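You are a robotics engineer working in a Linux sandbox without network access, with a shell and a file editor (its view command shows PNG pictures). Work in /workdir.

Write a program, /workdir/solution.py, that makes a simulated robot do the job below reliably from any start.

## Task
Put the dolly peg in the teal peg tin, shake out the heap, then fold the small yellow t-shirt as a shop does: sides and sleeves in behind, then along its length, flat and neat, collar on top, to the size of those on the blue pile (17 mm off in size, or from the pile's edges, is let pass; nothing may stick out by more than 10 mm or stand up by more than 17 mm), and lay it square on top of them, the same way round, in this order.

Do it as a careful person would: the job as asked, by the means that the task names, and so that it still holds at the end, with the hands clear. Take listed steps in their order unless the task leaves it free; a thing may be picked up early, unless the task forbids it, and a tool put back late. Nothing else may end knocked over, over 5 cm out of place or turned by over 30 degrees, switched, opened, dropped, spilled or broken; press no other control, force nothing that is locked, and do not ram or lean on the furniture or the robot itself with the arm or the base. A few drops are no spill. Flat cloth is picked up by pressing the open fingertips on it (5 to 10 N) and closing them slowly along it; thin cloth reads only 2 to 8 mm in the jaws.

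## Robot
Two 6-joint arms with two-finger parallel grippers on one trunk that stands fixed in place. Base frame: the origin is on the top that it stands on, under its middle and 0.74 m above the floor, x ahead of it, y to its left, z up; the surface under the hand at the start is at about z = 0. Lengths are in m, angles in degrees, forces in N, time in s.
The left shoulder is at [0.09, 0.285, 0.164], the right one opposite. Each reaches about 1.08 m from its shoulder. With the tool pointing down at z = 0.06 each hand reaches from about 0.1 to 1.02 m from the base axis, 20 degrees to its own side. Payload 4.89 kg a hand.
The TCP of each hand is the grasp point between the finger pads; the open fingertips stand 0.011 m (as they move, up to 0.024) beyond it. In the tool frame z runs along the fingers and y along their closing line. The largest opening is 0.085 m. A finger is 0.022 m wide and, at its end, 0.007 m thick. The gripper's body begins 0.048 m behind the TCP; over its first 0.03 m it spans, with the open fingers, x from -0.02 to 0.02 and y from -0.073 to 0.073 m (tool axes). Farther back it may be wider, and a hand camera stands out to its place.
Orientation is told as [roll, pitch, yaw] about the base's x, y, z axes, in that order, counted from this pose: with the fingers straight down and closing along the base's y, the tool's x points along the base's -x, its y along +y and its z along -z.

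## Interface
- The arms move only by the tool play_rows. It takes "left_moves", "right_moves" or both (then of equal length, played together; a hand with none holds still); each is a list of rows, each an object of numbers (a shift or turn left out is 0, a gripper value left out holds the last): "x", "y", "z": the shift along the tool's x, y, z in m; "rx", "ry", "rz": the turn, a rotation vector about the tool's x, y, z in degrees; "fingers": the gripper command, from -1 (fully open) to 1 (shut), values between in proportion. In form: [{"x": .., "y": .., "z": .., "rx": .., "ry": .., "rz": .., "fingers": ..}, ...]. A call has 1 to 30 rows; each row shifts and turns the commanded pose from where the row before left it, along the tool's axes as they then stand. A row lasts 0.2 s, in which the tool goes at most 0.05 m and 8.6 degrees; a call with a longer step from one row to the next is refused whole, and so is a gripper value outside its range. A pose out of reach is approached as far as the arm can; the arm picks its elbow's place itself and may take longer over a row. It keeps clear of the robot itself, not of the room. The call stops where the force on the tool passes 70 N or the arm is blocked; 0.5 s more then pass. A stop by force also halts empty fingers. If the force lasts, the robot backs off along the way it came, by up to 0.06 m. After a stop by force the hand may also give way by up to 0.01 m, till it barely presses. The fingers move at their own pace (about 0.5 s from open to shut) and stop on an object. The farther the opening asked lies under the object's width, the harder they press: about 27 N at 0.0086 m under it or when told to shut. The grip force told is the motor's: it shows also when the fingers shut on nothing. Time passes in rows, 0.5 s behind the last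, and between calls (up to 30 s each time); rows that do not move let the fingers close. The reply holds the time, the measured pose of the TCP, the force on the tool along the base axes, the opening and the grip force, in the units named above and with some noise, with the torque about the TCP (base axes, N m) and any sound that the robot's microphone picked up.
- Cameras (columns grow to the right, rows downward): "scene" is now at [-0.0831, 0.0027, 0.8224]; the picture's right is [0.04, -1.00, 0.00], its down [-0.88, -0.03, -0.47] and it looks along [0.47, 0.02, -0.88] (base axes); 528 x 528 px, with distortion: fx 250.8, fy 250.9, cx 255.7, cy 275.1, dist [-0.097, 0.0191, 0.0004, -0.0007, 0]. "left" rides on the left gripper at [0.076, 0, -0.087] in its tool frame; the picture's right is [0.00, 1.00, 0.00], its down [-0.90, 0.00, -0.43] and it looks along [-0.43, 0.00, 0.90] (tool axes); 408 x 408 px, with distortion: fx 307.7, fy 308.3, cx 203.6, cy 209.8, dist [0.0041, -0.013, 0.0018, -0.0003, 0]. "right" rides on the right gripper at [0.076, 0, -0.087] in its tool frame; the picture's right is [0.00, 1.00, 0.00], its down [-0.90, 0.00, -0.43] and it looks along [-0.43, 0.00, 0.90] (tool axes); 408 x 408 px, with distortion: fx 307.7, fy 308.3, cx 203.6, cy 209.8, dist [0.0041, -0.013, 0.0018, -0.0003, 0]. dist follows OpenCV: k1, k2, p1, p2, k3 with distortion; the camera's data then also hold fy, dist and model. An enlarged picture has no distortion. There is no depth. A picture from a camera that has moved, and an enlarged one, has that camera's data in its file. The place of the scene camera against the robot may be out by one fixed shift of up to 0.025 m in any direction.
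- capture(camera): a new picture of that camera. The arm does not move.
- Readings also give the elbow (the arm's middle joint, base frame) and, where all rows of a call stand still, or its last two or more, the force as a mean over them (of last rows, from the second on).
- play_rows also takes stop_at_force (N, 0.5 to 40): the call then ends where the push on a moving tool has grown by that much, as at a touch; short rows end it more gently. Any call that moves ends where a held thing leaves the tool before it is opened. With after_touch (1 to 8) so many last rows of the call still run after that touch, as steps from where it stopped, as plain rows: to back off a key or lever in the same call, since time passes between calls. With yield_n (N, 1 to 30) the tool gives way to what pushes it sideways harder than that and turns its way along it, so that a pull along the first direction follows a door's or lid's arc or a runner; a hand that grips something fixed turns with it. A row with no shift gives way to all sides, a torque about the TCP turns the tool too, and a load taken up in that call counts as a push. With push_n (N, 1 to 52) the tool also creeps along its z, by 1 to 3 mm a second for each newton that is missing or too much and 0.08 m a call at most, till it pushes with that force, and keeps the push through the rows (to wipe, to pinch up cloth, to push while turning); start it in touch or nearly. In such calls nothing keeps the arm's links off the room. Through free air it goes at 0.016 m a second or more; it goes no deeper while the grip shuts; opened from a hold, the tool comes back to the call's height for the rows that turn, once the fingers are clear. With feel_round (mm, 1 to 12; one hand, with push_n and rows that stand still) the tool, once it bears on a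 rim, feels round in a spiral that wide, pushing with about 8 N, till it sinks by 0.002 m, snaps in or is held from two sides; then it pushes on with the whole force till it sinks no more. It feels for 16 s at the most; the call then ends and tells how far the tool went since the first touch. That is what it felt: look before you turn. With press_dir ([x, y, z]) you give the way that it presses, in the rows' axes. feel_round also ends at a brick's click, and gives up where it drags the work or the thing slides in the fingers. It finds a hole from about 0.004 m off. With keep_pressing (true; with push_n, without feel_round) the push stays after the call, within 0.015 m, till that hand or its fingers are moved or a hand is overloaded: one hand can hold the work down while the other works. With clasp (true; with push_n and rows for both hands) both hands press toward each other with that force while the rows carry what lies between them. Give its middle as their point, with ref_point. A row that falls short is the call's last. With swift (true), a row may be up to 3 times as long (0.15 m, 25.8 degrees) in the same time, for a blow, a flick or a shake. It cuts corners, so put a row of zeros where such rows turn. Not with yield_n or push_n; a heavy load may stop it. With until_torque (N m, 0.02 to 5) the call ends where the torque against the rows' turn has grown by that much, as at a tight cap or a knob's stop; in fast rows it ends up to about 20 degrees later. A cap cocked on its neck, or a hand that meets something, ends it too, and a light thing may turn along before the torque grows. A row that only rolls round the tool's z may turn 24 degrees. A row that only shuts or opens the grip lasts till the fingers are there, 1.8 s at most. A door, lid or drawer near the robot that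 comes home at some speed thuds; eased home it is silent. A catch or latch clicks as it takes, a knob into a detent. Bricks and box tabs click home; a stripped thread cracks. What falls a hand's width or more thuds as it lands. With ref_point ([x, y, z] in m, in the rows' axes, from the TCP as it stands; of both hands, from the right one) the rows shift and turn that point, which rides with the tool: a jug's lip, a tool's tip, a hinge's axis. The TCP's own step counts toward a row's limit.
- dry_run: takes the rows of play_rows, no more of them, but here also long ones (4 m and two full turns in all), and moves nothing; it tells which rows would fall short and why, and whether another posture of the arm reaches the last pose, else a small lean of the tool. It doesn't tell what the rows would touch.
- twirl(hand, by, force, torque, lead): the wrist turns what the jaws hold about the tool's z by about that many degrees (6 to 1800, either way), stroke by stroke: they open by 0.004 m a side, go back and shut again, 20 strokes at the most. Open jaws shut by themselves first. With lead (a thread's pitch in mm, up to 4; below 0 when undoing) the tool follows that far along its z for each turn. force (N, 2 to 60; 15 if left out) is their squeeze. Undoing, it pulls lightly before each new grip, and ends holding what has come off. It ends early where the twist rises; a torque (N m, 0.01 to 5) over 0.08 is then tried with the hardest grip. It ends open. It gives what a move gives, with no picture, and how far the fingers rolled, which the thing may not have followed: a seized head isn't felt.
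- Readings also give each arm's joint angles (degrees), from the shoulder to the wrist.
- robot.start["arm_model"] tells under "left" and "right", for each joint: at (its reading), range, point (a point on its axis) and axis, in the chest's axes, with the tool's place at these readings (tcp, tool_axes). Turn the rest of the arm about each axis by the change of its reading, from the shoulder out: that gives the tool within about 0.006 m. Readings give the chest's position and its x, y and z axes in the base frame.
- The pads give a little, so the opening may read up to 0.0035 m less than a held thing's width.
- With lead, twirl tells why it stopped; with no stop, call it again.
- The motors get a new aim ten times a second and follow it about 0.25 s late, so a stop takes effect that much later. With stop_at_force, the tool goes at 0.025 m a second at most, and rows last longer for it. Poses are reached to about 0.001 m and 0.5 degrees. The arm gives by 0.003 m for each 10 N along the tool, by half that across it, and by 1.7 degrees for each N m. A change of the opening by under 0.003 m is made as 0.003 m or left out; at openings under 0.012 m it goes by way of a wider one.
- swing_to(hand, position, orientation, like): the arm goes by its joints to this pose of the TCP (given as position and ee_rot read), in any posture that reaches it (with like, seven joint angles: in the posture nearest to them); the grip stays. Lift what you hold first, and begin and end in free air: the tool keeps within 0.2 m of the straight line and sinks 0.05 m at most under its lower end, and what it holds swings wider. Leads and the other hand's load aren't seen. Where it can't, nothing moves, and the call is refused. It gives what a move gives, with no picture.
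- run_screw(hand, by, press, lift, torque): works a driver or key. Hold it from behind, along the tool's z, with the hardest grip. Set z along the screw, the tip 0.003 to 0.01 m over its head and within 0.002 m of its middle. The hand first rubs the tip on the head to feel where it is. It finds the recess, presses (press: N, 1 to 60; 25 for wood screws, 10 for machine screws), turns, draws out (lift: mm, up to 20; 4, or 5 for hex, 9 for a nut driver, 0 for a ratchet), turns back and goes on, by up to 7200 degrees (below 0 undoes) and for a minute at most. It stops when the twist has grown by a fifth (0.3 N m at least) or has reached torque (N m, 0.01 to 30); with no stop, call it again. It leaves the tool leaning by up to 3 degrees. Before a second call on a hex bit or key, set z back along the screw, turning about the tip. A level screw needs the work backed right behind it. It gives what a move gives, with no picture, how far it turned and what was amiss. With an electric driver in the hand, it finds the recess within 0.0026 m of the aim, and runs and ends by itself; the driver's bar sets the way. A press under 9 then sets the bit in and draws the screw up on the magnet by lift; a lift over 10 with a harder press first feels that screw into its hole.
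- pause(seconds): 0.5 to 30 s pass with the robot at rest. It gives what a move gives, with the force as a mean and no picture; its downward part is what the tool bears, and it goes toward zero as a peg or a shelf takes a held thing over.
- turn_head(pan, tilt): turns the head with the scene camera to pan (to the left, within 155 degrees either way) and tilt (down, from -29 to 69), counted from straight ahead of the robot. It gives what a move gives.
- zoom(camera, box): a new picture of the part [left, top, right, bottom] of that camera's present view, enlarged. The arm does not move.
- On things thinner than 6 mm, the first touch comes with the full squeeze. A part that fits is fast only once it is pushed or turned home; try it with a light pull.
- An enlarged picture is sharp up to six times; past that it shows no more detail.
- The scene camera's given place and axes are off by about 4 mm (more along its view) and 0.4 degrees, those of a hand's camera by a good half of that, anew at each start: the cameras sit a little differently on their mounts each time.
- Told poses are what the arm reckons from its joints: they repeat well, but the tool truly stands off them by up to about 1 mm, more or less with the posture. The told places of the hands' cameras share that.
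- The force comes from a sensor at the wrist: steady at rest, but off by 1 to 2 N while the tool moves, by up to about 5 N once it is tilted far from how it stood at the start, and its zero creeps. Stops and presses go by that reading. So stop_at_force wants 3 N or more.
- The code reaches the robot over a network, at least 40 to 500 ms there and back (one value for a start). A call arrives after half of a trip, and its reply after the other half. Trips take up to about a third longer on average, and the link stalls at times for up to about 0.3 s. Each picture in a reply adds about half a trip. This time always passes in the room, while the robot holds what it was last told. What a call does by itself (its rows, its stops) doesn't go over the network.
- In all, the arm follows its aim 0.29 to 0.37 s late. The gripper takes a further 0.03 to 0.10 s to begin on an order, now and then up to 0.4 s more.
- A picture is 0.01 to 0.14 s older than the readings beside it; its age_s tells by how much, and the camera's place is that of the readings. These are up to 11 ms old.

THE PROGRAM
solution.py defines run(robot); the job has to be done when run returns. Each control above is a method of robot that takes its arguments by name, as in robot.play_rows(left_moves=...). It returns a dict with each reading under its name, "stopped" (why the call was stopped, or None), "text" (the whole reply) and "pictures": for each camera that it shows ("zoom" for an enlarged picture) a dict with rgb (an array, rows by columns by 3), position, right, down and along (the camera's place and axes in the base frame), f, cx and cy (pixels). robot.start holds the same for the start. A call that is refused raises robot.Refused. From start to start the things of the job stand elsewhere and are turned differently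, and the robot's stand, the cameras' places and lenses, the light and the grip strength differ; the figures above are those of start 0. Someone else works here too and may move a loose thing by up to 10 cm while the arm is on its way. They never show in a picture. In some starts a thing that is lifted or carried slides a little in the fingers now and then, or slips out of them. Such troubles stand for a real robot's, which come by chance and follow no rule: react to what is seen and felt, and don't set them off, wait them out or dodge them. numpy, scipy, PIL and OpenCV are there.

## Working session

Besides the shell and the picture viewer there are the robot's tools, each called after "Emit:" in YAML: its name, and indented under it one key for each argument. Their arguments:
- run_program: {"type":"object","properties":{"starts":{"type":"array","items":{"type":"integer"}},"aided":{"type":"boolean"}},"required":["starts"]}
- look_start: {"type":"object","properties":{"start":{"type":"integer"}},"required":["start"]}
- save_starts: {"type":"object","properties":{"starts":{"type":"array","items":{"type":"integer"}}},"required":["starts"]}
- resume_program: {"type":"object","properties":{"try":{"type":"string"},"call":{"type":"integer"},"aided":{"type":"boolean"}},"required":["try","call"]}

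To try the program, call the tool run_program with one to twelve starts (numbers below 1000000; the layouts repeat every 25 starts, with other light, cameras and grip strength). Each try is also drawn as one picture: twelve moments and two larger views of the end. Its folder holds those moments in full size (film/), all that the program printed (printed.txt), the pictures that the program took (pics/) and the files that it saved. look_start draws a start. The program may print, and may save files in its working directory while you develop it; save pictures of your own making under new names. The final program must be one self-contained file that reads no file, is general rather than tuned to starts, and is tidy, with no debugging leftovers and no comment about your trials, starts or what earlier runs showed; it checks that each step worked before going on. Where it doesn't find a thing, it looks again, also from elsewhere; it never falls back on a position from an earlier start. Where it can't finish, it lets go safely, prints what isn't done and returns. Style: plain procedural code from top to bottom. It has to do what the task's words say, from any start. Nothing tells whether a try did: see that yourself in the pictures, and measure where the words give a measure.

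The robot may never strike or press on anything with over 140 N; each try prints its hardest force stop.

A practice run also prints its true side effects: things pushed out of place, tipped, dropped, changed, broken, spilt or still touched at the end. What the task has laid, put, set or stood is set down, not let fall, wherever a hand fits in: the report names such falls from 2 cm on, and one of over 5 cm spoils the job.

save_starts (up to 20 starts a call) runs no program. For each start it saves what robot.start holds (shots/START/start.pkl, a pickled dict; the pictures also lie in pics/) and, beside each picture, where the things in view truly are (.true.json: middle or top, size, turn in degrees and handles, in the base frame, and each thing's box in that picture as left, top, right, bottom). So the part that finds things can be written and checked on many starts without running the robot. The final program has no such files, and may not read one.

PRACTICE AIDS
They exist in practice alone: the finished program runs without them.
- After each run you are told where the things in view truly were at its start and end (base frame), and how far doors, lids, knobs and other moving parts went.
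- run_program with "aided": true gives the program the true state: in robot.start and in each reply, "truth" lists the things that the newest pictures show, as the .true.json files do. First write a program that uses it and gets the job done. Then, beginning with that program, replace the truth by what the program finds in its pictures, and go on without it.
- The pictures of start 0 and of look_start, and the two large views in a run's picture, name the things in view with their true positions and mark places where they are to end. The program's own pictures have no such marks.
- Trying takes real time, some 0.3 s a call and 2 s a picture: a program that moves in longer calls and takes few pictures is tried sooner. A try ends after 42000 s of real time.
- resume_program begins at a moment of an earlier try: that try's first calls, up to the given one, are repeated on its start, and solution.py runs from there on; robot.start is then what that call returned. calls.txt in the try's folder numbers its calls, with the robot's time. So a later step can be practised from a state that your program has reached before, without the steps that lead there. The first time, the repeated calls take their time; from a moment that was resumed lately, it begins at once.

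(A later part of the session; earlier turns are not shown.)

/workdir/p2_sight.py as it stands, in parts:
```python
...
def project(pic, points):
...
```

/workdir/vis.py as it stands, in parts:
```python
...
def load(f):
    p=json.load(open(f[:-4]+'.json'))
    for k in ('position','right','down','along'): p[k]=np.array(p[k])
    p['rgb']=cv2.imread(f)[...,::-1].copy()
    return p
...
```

View /workdir/tmp/a.png

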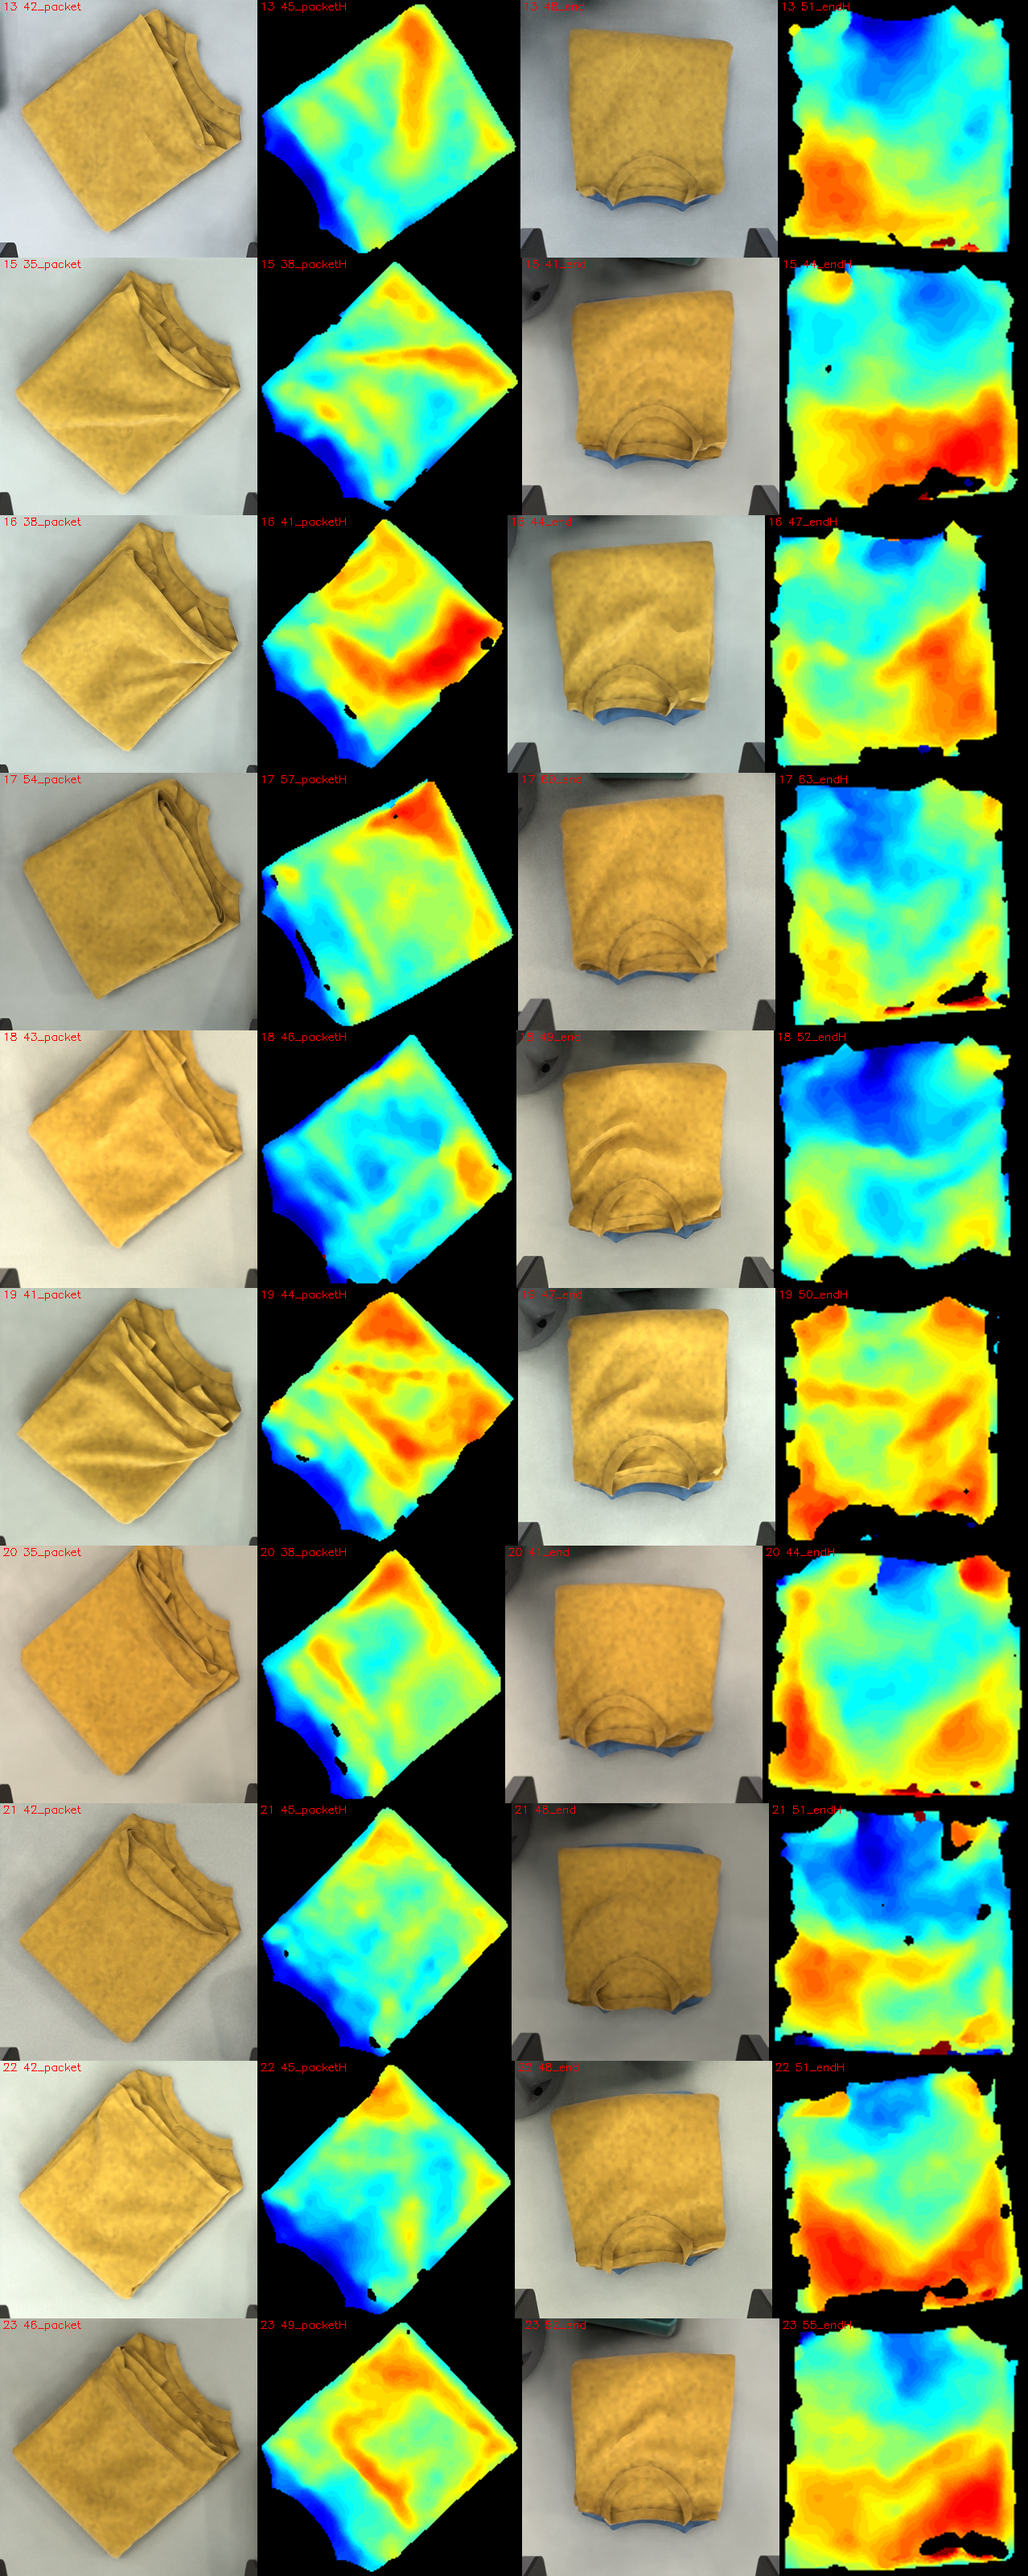

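```bash
cd /workdir && grep -A22 '^across' runs/027_start13/log.txt | cut -c1-260 | head -40; ls runs/027_start13/pics | tail -30; tail -32 runs/027_start13/calls.txt | cut -c1-200; python3 vm.py 027 'carry' 1.2 13 15 16 17 18 19 20 21
```

```text
across [-0.076  0.072] level 0.054 length 0.228
   dry: right hand would fall short: row 11, 12, 13 (row 11: the arm would meet the robot's body; short by 0.138 m and 26.0 degrees; another posture of the arm reaches the last p
   dry: every row is in reach
splay 3 heel 10
  t=337.4 l [0.3516, 0.1998, 0.0351] [11, -13, -148] w=0.0464 F=[2.3, -0.8, 0.9] r [0.2281, 0.1135, 0.0349] [-11, 7, 33] w=0.0461 F=[-1.1, 0.2, -0.1] 
  t=340.4 l [0.3641, 0.1757, 0.0312] [11, -12, -148] w=0.0075 F=[2.3, -0.3, 6.3] r [0.241, 0.0926, 0.0316] [-11, 6, 33] w=0.0087 F=[-2.0, 1.7, 6.9] 
  t=341.4 l [0.3633, 0.1794, 0.0349] [11, -13, -148] w=0.0072 F=[1.8, -1.7, 1.9] r [0.2395, 0.0933, 0.0341] [-11, 6, 33] w=0.0084 F=[-0.2, 0.7, 2.7] 
GRIP 0 0.0045 [('left', np.float64(0.046), 0.0072), ('right', np.float64(0.046), 0.0084)]
  t=345.5 l [0.3381, -0.0974, 0.2797] [0, -13, -91] w=0.0064 F=[1.7, -1.2, 0.5] r [0.3348, -0.2481, 0.2787] [0, 7, 89] w=0.0075 F=[-0.5, 1.2, -0.7] 
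  t=351.3 l [0.3011, -0.0963, 0.0801] [-57, -7, -80] w=0.0061 F=[2.3, -1.9, 2.9] r [0.3007, -0.247, 0.0798] [56, 4, 95] w=0.0075 F=[-0.9, 3.8, 0.7] 
  t=353.7 l [0.3719, -0.0985, 0.1381] [-57, -7, -80] w=0.0241 F=[2.1, -2.3, 2.2] r [0.3695, -0.2494, 0.1367] [56, 4, 95] w=0.0244 F=[-0.6, 3.1, 0.8] 
  t=357.6 l [0.4221, 0.4791, 0.2744] [0, 0, 0] w=0.0853 F=[0.7, -1.6, 0.0] r [0.2737, -0.1745, 0.3157] [0, 15, 0] w=0.0853 F=[0.1, 0.8, 0.4] 
   TRUTH {'centre': [0.204, -0.172, 0.057], 'corners': [[0.129, -0.08, 0.044], [0.107, -0.266, 0.051], [0.298, -0.267, 0.056], [0.299, -0.084, 0.065]], 'top_z': 0.085, 'own_corners': [[0.295, -0.114, 0.054], [0.303, -0.208, 0.048], [0.224, -0.129, 0.06], [0.20
SEEN end score 0.78 misfit 0.034 off [0.   0.02] 0.8
KEEP 47 end
PROFILE end [0.337, -0.177, -0.842] lo [-92. -90. -89. -90. -93.  nan  nan  nan  nan  nan] hi [91. 93. 97. 96. 95. nan nan nan nan nan] v 21.0 227.0
  t=360.2 l [0.4201, 0.4799, 0.2731] [0, 0, 0] w=0.0853 F=[1.0, -1.3, 1.0] r [0.2731, -0.2709, 0.3145] [0, 15, 0] w=0.0853 F=[-0.2, 0.8, 0.1] 
   TRUTH {'centre': [0.204, -0.172, 0.057], 'corners': [[0.129, -0.08, 0.044], [0.107, -0.266, 0.051], [0.298, -0.267, 0.056], [0.299, -0.084, 0.065]], 'top_z': 0.085, 'own_corners': [[0.295, -0.114, 0.054], [0.303, -0.208, 0.048], [0.224, -0.129, 0.06], [0.20
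RELIEF end [0.011 0.023 0.038 0.041 0.066] known 0.88
== done
  t=363.5 l [0.4202, 0.4799, 0.2731] [0, 0, 0] w=0.0853 F=[0.9, -0.9, 1.0] r [0.4197, -0.4804, 0.2734] [0, 0, 0] w=0.0853 F=[-0.7, -0.1, -0.6] 
1798450527.693379
166_zoom.json
166_zoom.png
171_right.json
171_right.png
173_right.json
173_right.png
174_zoom.json
174_zoom.png
177_right.json
177_right.png
178_zoom.json
178_zoom.png
180_left.json
180_left.png
181_zoom.json
181_zoom.png
183_left.json
183_left.png
184_zoom.json
184_zoom.png
192_zoom.json
192_zoom.png
196_right.json
196_right.png
197_zoom.json
197_zoom.png
199_right.json
199_right.png
200_zoom.json
200_zoom.png
137 304.2 s play_rows
138 306.6 s play_rows
139 311.6 s play_rows
140 311.8 s capture
141 317.8 s play_rows
142 318.1 s capture
143 318.4 s zoom
144 324.4 s play_rows
145 324.7 s capture
146 325.0 s zoom
147 328.3 s play_rows
148 328.5 s capture
149 328.9 s zoom
150 330.7 s play_rows
151 331.0 s capture
152 331.3 s zoom
153 331.9 s dry_run
154 332.2 s dry_run
155 337.4 s play_rows
156 340.4 s play_rows
157 341.4 s play_rows
158 345.5 s play_rows
159 345.7 s zoom
160 351.3 s play_rows
161 353.7 s play_rows
162 357.6 s play_rows
163 357.8 s capture
164 358.2 s zoom
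165 360.2 s play_rows
166 360.5 s capture
167 360.8 s zoom
168 363.5 s play_rows
(960, 1920, 3)
```

View /workdir/tmp/a.png

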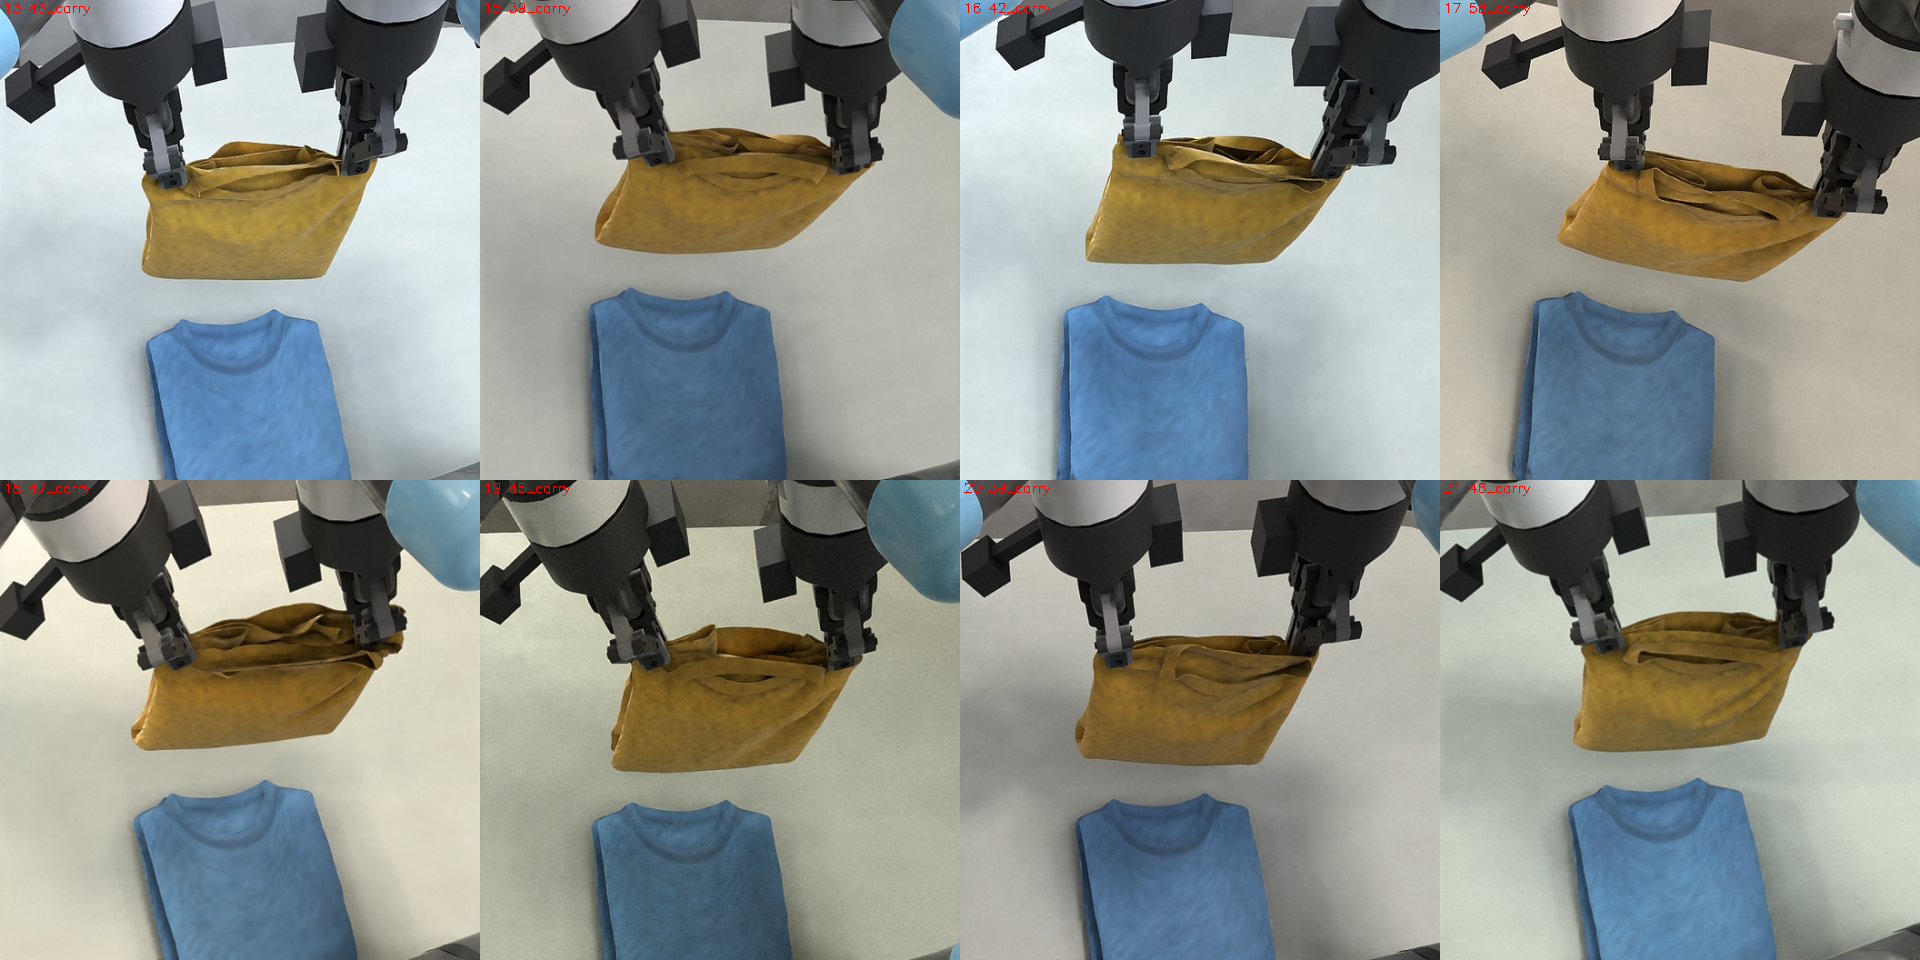

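```bash
cd /workdir && cat runs/027_start13/pics/192_zoom.json; cat > tmp/hang.py <<'E'
import sys,os,glob,json,re,ast; sys.path.insert(0,'/workdir'); os.chdir('/workdir')
import numpy as np, cv2, solution as S
os.system('true')
for k in (13,15,16,17,18,19,20,21,22,23):
    d=f'runs/027_start{k}'
    L=open(d+'/log.txt').read().split('\n')
    i=max(i for i,l in enumerate(L) if l.startswith('across')); lev,length=map(float,re.findall(r'level (\S+) length (\S+)',L[i])[0])
    j=max(j for j in range(i,i+25) if L[j].startswith('GRIP') and not any(x.startswith('SEEN') for x in L[i:j]))
    P=[np.array(ast.literal_eval(x)) for x in re.findall(r'\[[^\]]+\]',L[j+1])]
    tips=[P[0]+0.023*(S.Rotation.from_euler('xyz',P[1],degrees=True).as_matrix()@[0,0,-1]),P[3]+0.023*(S.Rotation.from_euler('xyz',P[4],degrees=True).as_matrix()@[0,0,-1])]
    ref=cv2.imread(glob.glob(d+'/s*_carry.png')[0])
    f=[f for f in glob.glob(d+'/pics/*_zoom.png') if cv2.imread(f).shape==ref.shape and np.abs(cv2.imread(f).astype(int)-ref).mean()<1][0]
    J=json.load(open(f[:-3]+'json')); 
    pic=dict(J); 
    for a,b in (('fx','f'),): pic.setdefault(b,pic.get(a))
    c=ref.astype(float); y=(c[...,0]/(c[...,1]+1)<0.6)&(c[...,2]>60)
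    out=[]
    for t in (0.1,0.5,0.9):
        p=tips[0]+t*(tips[1]-tips[0]); hs=np.arange(0.1,0.26,0.001)
        uv=np.round(S.project(pic,p-np.outer(hs,[0,0,1]))).astype(int)
        out.append(hs[np.nonzero(y[uv[:,1],uv[:,0]])[0].max()])
    print(k,'nominal %.3f'%(length-lev),np.round(out,3),'tip z %.3f'%tips[0][2])
E
python3 tmp/hang.py
```

```text
{"position": [-0.0941, -0.0083, 0.8144], "right": [-0.124, -0.9923, 0.0], "down": [-0.9211, 0.1151, -0.372], "along": [0.3691, -0.0461, -0.9283], "f": 908.2, "cx": 126.1, "cy": 472.9, "age_s": 0.044}Traceback (most recent call last):
  File "/workdir/tmp/hang.py", line 8, in <module>
    j=max(j for j in range(i,i+25) if L[j].startswith('GRIP') and not any(x.startswith('SEEN') for x in L[i:j]))
  File "/workdir/tmp/hang.py", line 8, in <genexpr>
    j=max(j for j in range(i,i+25) if L[j].startswith('GRIP') and not any(x.startswith('SEEN') for x in L[i:j]))
                                      ~^^^
IndexError: list index out of range
```

```bash
cd /workdir && sed -i 's/range(i,i+25)/range(i,min(i+25,len(L)))/' tmp/hang.py && python3 tmp/hang.py
```

```text
13 nominal 0.174 [0.126 0.141 0.138] tip z 0.257Traceback (most recent call last):
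  File "/workdir/tmp/hang.py", line 21, in <module>
    out.append(hs[np.nonzero(y[uv[:,1],uv[:,0]])[0].max()])
                  ~~~~~~~~~~~~~~~~~~~~~~~~~~~~~~~~~~~~~^^
    return umr_maximum(a, axis, None, out, keepdims, initial, where)
ValueError: zero-size array to reduction operation maximum which has no identity
```

```bash
cd /workdir && grep -v '^   dry' runs/027_start12/log.txt | cut -c1-200 | head -30; grep '^   dry' runs/027_start12/log.txt | cut -c1-130 | sed 's/row [0-9, ]*//g; s/short by.*//' | sort | uniq -c | sort -rn | head; for k in 13 14 15 16 17 18 19 20 21 22 23; do echo $k $(grep -E '^(== first|SEEN once|PROFILE once)' runs/027_start$k/log.txt | cut -c1-75); done; grep -B6 -A2 TROUBLE runs/027_start14/log.txt | cut -c1-220 | head -60
```

```text
key 12 1798444376.142091
{'w3': 0.034, 'curl': 0, 'w4': 0.046, 'early': 0.004, 'pitch': 0.7, 'pat': True, 'cap': 300}
  t=2.9 l [0.4194, 0.4799, 0.2723] [0, 0, 0] w=0.0852 F=[0.6, -0.3, 0.4] r [0.1627, -0.1307, 0.2886] [0, 25, 0] w=0.0852 F=[0.5, -1.1, -0.8] 
   TRUTH {'centre': [0.165, 0.209, 0.033], 'corners': [[0.072, 0.27, 0.01], [0.149, 0.099, 0.008], [0.251, 0.136, 0.028], [0.184, 0.298, 0.007]], 'top_z': 0.111, 'own_corners': [[0.097, 0.209, 0.001],
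   tin [ 2.30000e-02 -2.40000e-01  2.61096e+02] 0.91
PLAN 22 0.012 [0.034, -0.101, 0.005, -19.654, -20.718, 7.399, 0.036] [0.024, -0.228, 0.009, 81.096, -3.405, -21.735, 0.0]
  t=5.4 l [0.4199, 0.4796, 0.2733] [0, 0, 0] w=0.0852 F=[0.4, -0.2, 0.1] r [0.0423, -0.1033, 0.1271] [0, 22, -20] w=0.0360 F=[1.0, -0.9, 0.1] 
   TRUTH {'centre': [0.165, 0.209, 0.033], 'corners': [[0.072, 0.27, 0.01], [0.149, 0.099, 0.008], [0.251, 0.136, 0.028], [0.184, 0.298, 0.007]], 'top_z': 0.111, 'own_corners': [[0.097, 0.209, 0.001],
hover (array([ 0.02280882, -0.0964853 ,  0.008     ]), 160.34617614746094) (array([ 0.02383839, -0.09794074,  0.008     ]), 159.86370086669922)
  t=6.7 r [0.0432, -0.1044, 0.0715] [0, 22, -20] w=0.0360 F=[0.6, -0.9, 0.3] 
  t=9.2 r [0.0433, -0.1047, 0.026] [0, 22, -20] w=0.0360 F=[0.9, -1.3, -0.2] 
  t=10.3 r [0.046, -0.1044, 0.0324] [0, 22, -19] w=0.0000 F=[6.0, -5.4, 21.1] 
TROUBLE the peg is not in the fingers
  t=12.6 l [0.4199, 0.4811, 0.2731] [0, 0, 0] w=0.0852 F=[0.5, -0.4, 0.0] r [0.1602, -0.1306, 0.282] [0, 25, 0] w=0.0852 F=[0.3, -1.0, -0.8] 
   TRUTH {'centre': [0.165, 0.209, 0.033], 'corners': [[0.072, 0.27, 0.01], [0.149, 0.099, 0.008], [0.251, 0.136, 0.028], [0.184, 0.298, 0.007]], 'top_z': 0.111, 'own_corners': [[0.097, 0.209, 0.001],
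   tin [ 2.3000e-02 -2.4000e-01  2.6093e+02] 0.92
TROUBLE the hand cannot reach the peg and the tin
  t=17.3 l [0.42, 0.48, 0.2723] [0, 0, 0] w=0.0852 F=[0.1, 0.1, 0.3] r [0.1625, -0.1296, 0.2897] [0, 25, 0] w=0.0852 F=[0.2, -1.4, -0.4] 
   TRUTH {'centre': [0.165, 0.209, 0.033], 'corners': [[0.072, 0.27, 0.01], [0.149, 0.099, 0.008], [0.251, 0.136, 0.028], [0.184, 0.298, 0.007]], 'top_z': 0.111, 'own_corners': [[0.097, 0.209, 0.001],
   tin [ 2.2000e-02 -2.4000e-01  8.0983e+01] 0.91
TROUBLE the hand cannot reach the peg and the tin
  t=22.1 l [0.4198, 0.48, 0.2732] [0, 0, 0] w=0.0852 F=[-0.2, -0.1, 0.1] r [0.1622, -0.1304, 0.2886] [0, 25, 0] w=0.0852 F=[0.0, -1.1, -0.2] 
   TRUTH {'centre': [0.165, 0.209, 0.033], 'corners': [[0.072, 0.27, 0.01], [0.149, 0.099, 0.008], [0.251, 0.136, 0.028], [0.184, 0.298, 0.007]], 'top_z': 0.111, 'own_corners': [[0.097, 0.209, 0.001],
   tin [ 2.2000e-02 -2.4000e-01  8.1086e+01] 0.92
TROUBLE the hand cannot reach the peg and the tin
  t=26.8 l [0.4198, 0.4799, 0.2732] [0, 0, 0] w=0.0852 F=[-0.1, 0.0, 0.1] r [0.1632, -0.1297, 0.2897] [0, 25, 0] w=0.0852 F=[0.8, -1.5, -1.1] 
   TRUTH {'centre': [0.165, 0.209, 0.033], 'corners': [[0.072, 0.27, 0.01], [0.149, 0.099, 0.008], [0.251, 0.136, 0.028], [0.184, 0.298, 0.007]], 'top_z': 0.111, 'own_corners': [[0.097, 0.209, 0.001],
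   tin [ 2.2000e-02 -2.4000e-01  2.6099e+02] 0.91
TROUBLE the hand cannot reach the peg and the tin
  t=31.6 l [0.421, 0.4799, 0.2732] [0, 0, 0] w=0.0852 F=[0.2, -0.4, -0.3] r [0.1623, -0.1298, 0.2887] [0, 25, 0] w=0.0852 F=[0.6, -0.6, -0.3] 
    240    dry: right hand would fall short: (: the arm would meet the robot's body; 
      2    dry: every is in reach
13 == first 1 SEEN once score 0.85 misfit 0.021 off [-0.002 0.001] 1.0 PROFILE once [0.286, 0.173, 126.027] lo [ -80. -93. -91. -92. -94. -93
14 == first 1 SEEN once score 0.78 misfit 0.028 off [ 0.005 -0.004] -0.7 PROFILE once [0.3, 0.188, 134.29] lo [-72. -93. -93. -93. -92. -92. -92. -9 == first -1
15 == first -1 SEEN once score 0.89 misfit 0.011 off [-0.01 0.001] 0.7 PROFILE once [0.292, 0.174, 135.718] lo [-142. -195. -236. -214. -188. -151
16 == first -1 SEEN once score 0.84 misfit 0.021 off [-0.004 -0.01 ] -0.2 PROFILE once [0.299, 0.206, 134.764] lo [-154. -206. -242. -217. -157. -154
17 == first 1 SEEN once score 0.81 misfit 0.022 off [ 0.004 -0.007] 0.2 PROFILE once [0.296, 0.193, 125.222] lo [-79. -95. -94. -94. -95. -96. -96. == first 1 SEEN once score 0.85 misfit 0.014 off [0.01 0. ] -1.0 PROFILE once [0.295, 0.181, 123.999] lo [-89. -94. -94. -93. -94. -96. -97.
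18 == first 1 SEEN once score 0.69 misfit 0.026 off [0.006 0.011] 1.9 PROFILE once [0.311, 0.178, 136.944] lo [ -96. -93. -90. -90. -89. -94
19 == first -1 SEEN once score 0.84 misfit 0.018 off [-0.005 0.002] -0.7 PROFILE once [0.297, 0.177, 134.298] lo [-149. -204. -239. -215. -154. -152
20 == first 1 SEEN once score 0.72 misfit 0.017 off [0.013 0.009] -1.6 PROFILE once [0.314, 0.184, 133.411] lo [-89. -94. -88. -87. -84. -87. -91.
21 == first 1 SEEN once score 0.80 misfit 0.025 off [ 0.008 -0.004] -0.4 PROFILE once [0.281, 0.17, 134.606] lo [-76. -94. -94. -92. -92. -92. -92.
22 == first 1 SEEN once score 0.76 misfit 0.027 off [ 0.002 -0.003] 0.7 PROFILE once [0.298, 0.185, 135.733] lo [-72. -91. -92. -94. -95. -96. -95.
23 == first -1 SEEN once score 0.86 misfit 0.017 off [-0.003 -0.004] -0.5 PROFILE once [0.294, 0.182, 134.492] lo [-147. -202. -235. -213. -156. -155
```

```bash
cd /workdir && python3 - <<'E'
import json,glob
for k in range(25):
    T=json.load(open(f'shots/{k}/pics/000_scene.true.json'))['things']
    o=[]
    for f in glob.glob(f'shots/{k}/pics/*.true.json'):
        for t in json.load(open(f))['things']:
            if 'peg' in t['name'] and t['name'] not in [x[0] for x in o]: o.append((t['name'],t['centre'][:2],t.get('yaw')))
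    print(k,sorted(o))
E
cat pegrun.py; python3 vm.py 027 'near' 1.2 12
```

```text
0 [('dolly peg', [0.024, -0.074], 3.0)]
1 [('dolly peg', [0.028, -0.093], 12.0)]
2 [('dolly peg', [0.031, -0.093], -26.0)]
3 [('dolly peg', [0.027, -0.102], 1.0)]
4 [('dolly peg', [0.031, -0.103], -40.0)]
5 [('dolly peg', [0.01, -0.095], -20.0)]
6 [('dolly peg', [0.034, -0.078], -6.0)]
7 [('dolly peg', [0.014, -0.091], -9.0)]
8 [('dolly peg', [0.016, -0.097], -32.0)]
9 [('dolly peg', [0.018, -0.101], -33.0)]
10 [('dolly peg', [0.035, -0.089], -26.0)]
11 [('dolly peg', [0.028, -0.091], -29.0)]
12 [('dolly peg', [0.022, -0.1], -19.0)]
13 [('dolly peg', [0.016, -0.105], -27.0)]
14 [('dolly peg', [0.025, -0.089], -4.0)]
15 [('dolly peg', [0.024, -0.11], -22.0)]
16 [('dolly peg', [0.008, -0.106], -11.0)]
17 [('dolly peg', [0.023, -0.085], -23.0)]
18 [('dolly peg', [0.008, -0.1], -5.0)]
19 [('dolly peg', [0.025, -0.089], -4.0)]
20 [('dolly peg', [0.038, -0.11], -4.0)]
21 [('dolly peg', [0.014, -0.107], 0.0)]
22 [('dolly peg', [0.005, -0.084], -13.0)]
23 [('dolly peg', [0.012, -0.092], -21.0)]
24 [('dolly peg', [0.013, -0.09], -20.0)]


def run(robot):
    heard(robot.start)
    try:
        put_peg_away(robot)
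    except (Trouble, robot.Refused) as e:
        say('FAILED', e); print('FAILED', str(e)[:100])
    except Exception:
        say(traceback.format_exc()); print('CRASH')
(960, 1920, 3)
```

View /workdir/tmp/a.png

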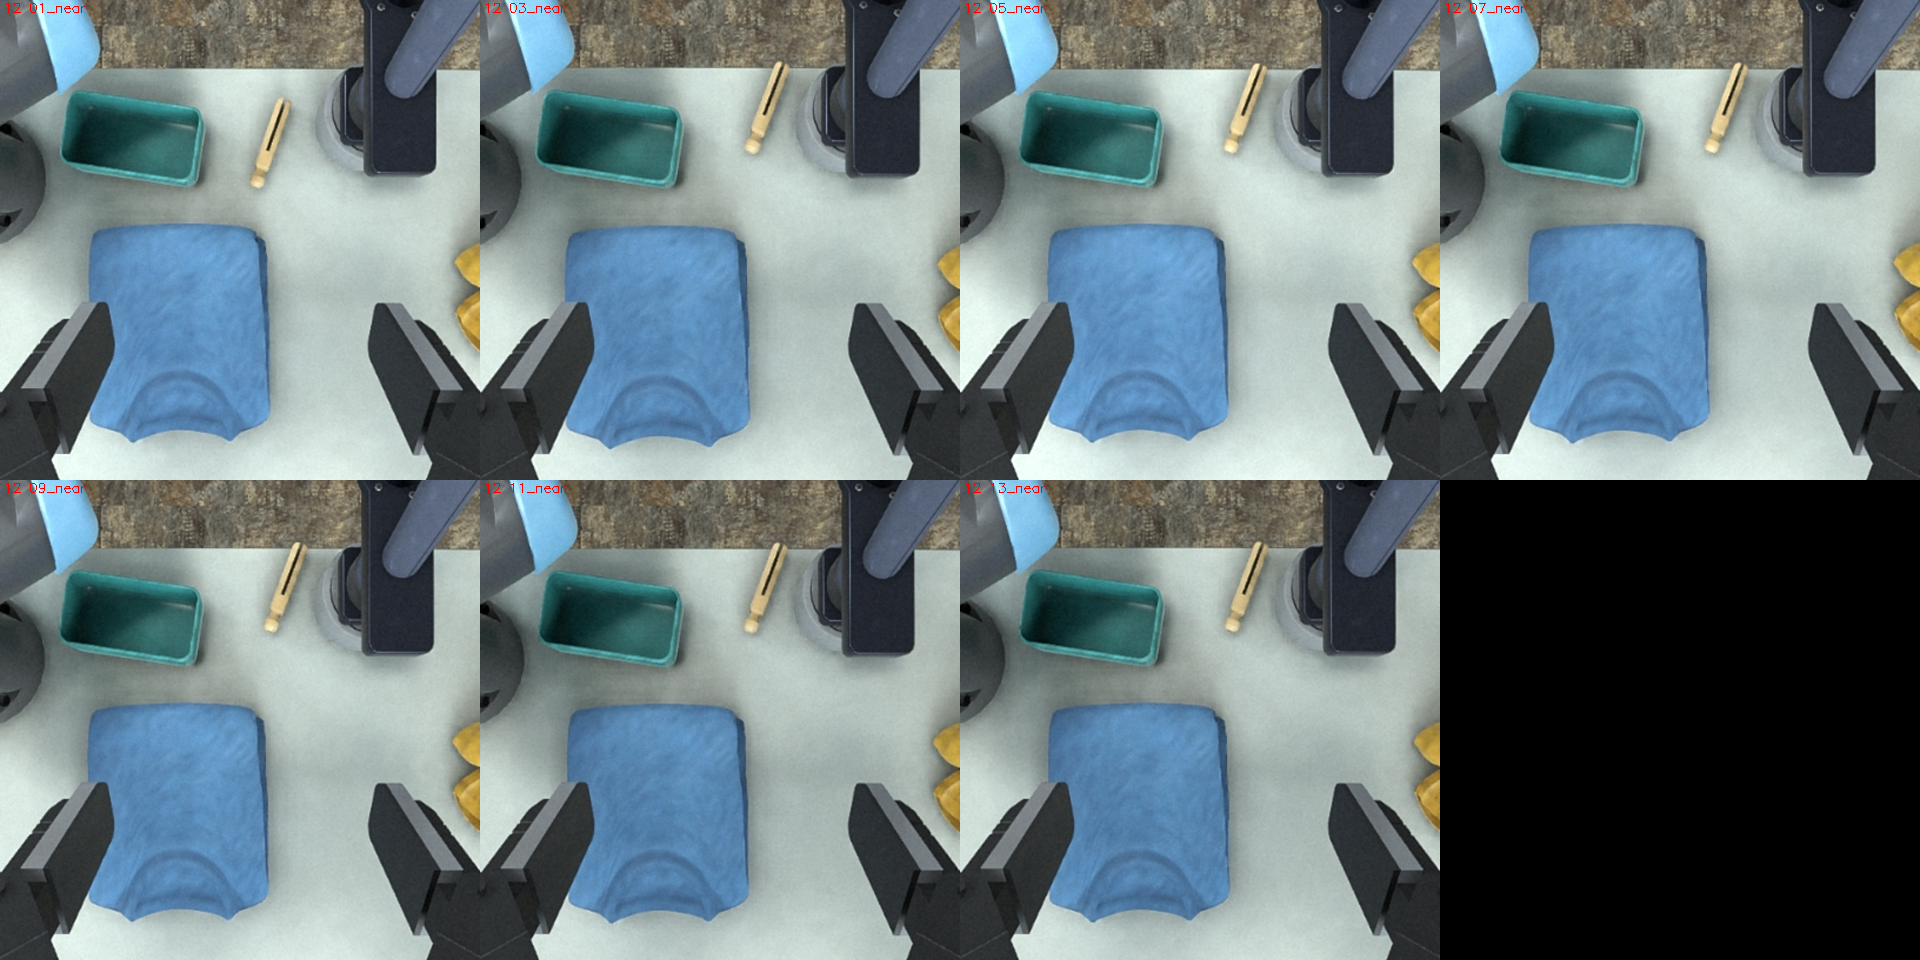

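```bash
cd /workdir && for k in 13 14 15 16 17 18 19 20 21 22 23; do echo $k; grep -A4 -m1 '^hover' runs/027_start$k/log.txt | tail -3 | cut -c1-130; done; ls runs | grep -E '^02[0-6]' | sed 's/_.*//' | uniq -c; cat runs/027_start12/printed.txt; cat runs/027_start12/calls.txt | head -14
```

```text
13
  t=13.4 r [0.0349, -0.1127, 0.0294] [-11, 22, -32] w=0.0357 F=[0.0, 0.2, 2.6] stopped in row 1 (right hand): the force on the too
  t=14.8 r [0.0348, -0.1127, 0.0293] [-11, 22, -32] w=0.0159 F=[-0.2, 0.7, 1.7] 
  t=20.2 r [0.0037, -0.2161, 0.1212] [0, 22, 94] w=0.0159 F=[-1.3, 0.7, -0.4] 
14
  t=10.3 r [0.0449, -0.0924, 0.029] [11, 22, 0] w=0.0365 F=[0.7, 0.0, 0.6] stopped in row 1 (right hand): the force on the tool ch
  t=11.5 r [0.0448, -0.0917, 0.0287] [11, 22, 0] w=0.0160 F=[0.7, 0.2, 0.0] 
  t=16.3 r [0.0114, -0.214, 0.1216] [0, 22, 94] w=0.0160 F=[0.2, 0.2, 0.2] 
15
  t=9.0 r [0.0415, -0.1196, 0.0254] [0, 22, -23] w=0.0360 F=[0.6, 0.6, 1.3] 
  t=10.1 r [0.0417, -0.1197, 0.0264] [0, 22, -23] w=0.0161 F=[-1.1, -0.8, 4.9] 
  t=14.8 r [0.0216, -0.2108, 0.1205] [0, 22, 81] w=0.0161 F=[0.0, 0.3, -0.5] 
16
  t=11.1 r [0.0277, -0.1106, 0.0281] [0, 22, -10] w=0.0365 F=[1.1, -2.4, 1.1] stopped in row 1 (right hand): the force on the tool
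  t=12.4 r [0.0277, -0.1106, 0.0281] [0, 22, -10] w=0.0160 F=[0.9, -2.3, 0.3] 
  t=17.4 r [0.0071, -0.1975, 0.1214] [0, 22, 94] w=0.0160 F=[-0.2, -0.3, 0.9] 
17
  t=10.1 r [0.0446, -0.0917, 0.027] [0, 22, -24] w=0.0358 F=[-0.6, 0.1, -0.5] 
  t=11.3 r [0.0445, -0.0918, 0.0269] [0, 22, -24] w=0.0160 F=[-0.4, 0.2, -0.8] 
  t=16.5 r [0.0142, -0.1878, 0.1211] [0, 22, 89] w=0.0160 F=[2.3, 1.2, 0.5] 
18
  t=12.8 r [0.0289, -0.1041, 0.0293] [11, 22, -1] w=0.0360 F=[0.5, 0.6, 1.0] stopped in row 1 (right hand): the force on the tool 
  t=14.2 r [0.0288, -0.1041, 0.0293] [11, 22, -1] w=0.0158 F=[0.0, 0.4, 0.5] 
  t=19.2 r [0.0154, -0.2065, 0.1215] [0, 22, 92] w=0.0158 F=[0.6, -0.2, -0.4] 
19
  t=11.2 r [0.0468, -0.0939, 0.029] [11, 22, 0] w=0.0364 F=[-1.0, 0.1, 3.6] 
  t=12.4 r [0.0471, -0.094, 0.0292] [11, 22, 0] w=0.0160 F=[-0.5, -0.8, 5.8] 
  t=17.3 r [0.021, -0.212, 0.1202] [0, 22, 95] w=0.0160 F=[-0.1, 0.0, -1.1] 
20
  t=9.5 r [0.0614, -0.1108, 0.0269] [0, 22, -4] w=0.0364 F=[0.3, 0.3, 1.2] 
  t=10.7 r [0.0614, -0.1109, 0.0269] [0, 22, -4] w=0.0160 F=[0.6, 0.1, 0.9] 
  t=15.2 r [0.0167, -0.2269, 0.1209] [0, 22, 88] w=0.0160 F=[-0.1, 0.6, -0.3] 
21
  t=10.0 r [0.0374, -0.1081, 0.0273] [0, 22, 0] w=0.0356 F=[-0.3, 0.1, -0.6] 
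  t=11.2 r [0.0374, -0.1081, 0.0274] [0, 22, 0] w=0.0160 F=[0.1, 0.1, -1.0] 
  t=15.4 r [0.0124, -0.2195, 0.1208] [0, 22, 80] w=0.0160 F=[0.1, 0.3, -1.2] 
22
  t=19.8 r [0.0413, -0.0929, 0.0253] [0, 32, -14] w=0.0364 F=[0.7, 0.3, 0.6] stopped in row 1 (right hand): the force on the tool 
  t=21.3 r [0.0417, -0.093, 0.0263] [0, 32, -14] w=0.0160 F=[1.1, -1.2, 2.8] 
  t=26.6 r [0.009, -0.1782, 0.1177] [12, 31, 107] w=0.0160 F=[0.1, -0.1, 0.4] 
23
  t=10.2 r [0.0354, -0.1007, 0.0271] [0, 22, -21] w=0.0360 F=[-0.5, -0.6, 0.1] 
  t=11.4 r [0.0354, -0.1007, 0.0271] [0, 22, -21] w=0.0160 F=[-0.2, -0.8, 0.7] 
  t=16.2 r [0.0281, -0.2226, 0.1203] [0, 22, 80] w=0.0160 F=[0.4, 1.3, -1.7] 
      6 020
     12 021
     12 022
     12 023
      6 024
     12 025
     12 026
FAILED the peg is not in the tin
1 2.9 s play_rows
2 3.0 s capture
3 3.3 s dry_run
4 3.4 s dry_run
5 5.4 s play_rows
6 5.5 s capture
7 6.7 s play_rows
8 9.2 s play_rows
9 10.3 s play_rows
10 12.6 s play_rows
11 12.7 s capture
12 12.9 s dry_run
13 13.0 s dry_run
14 13.1 s dry_run
```

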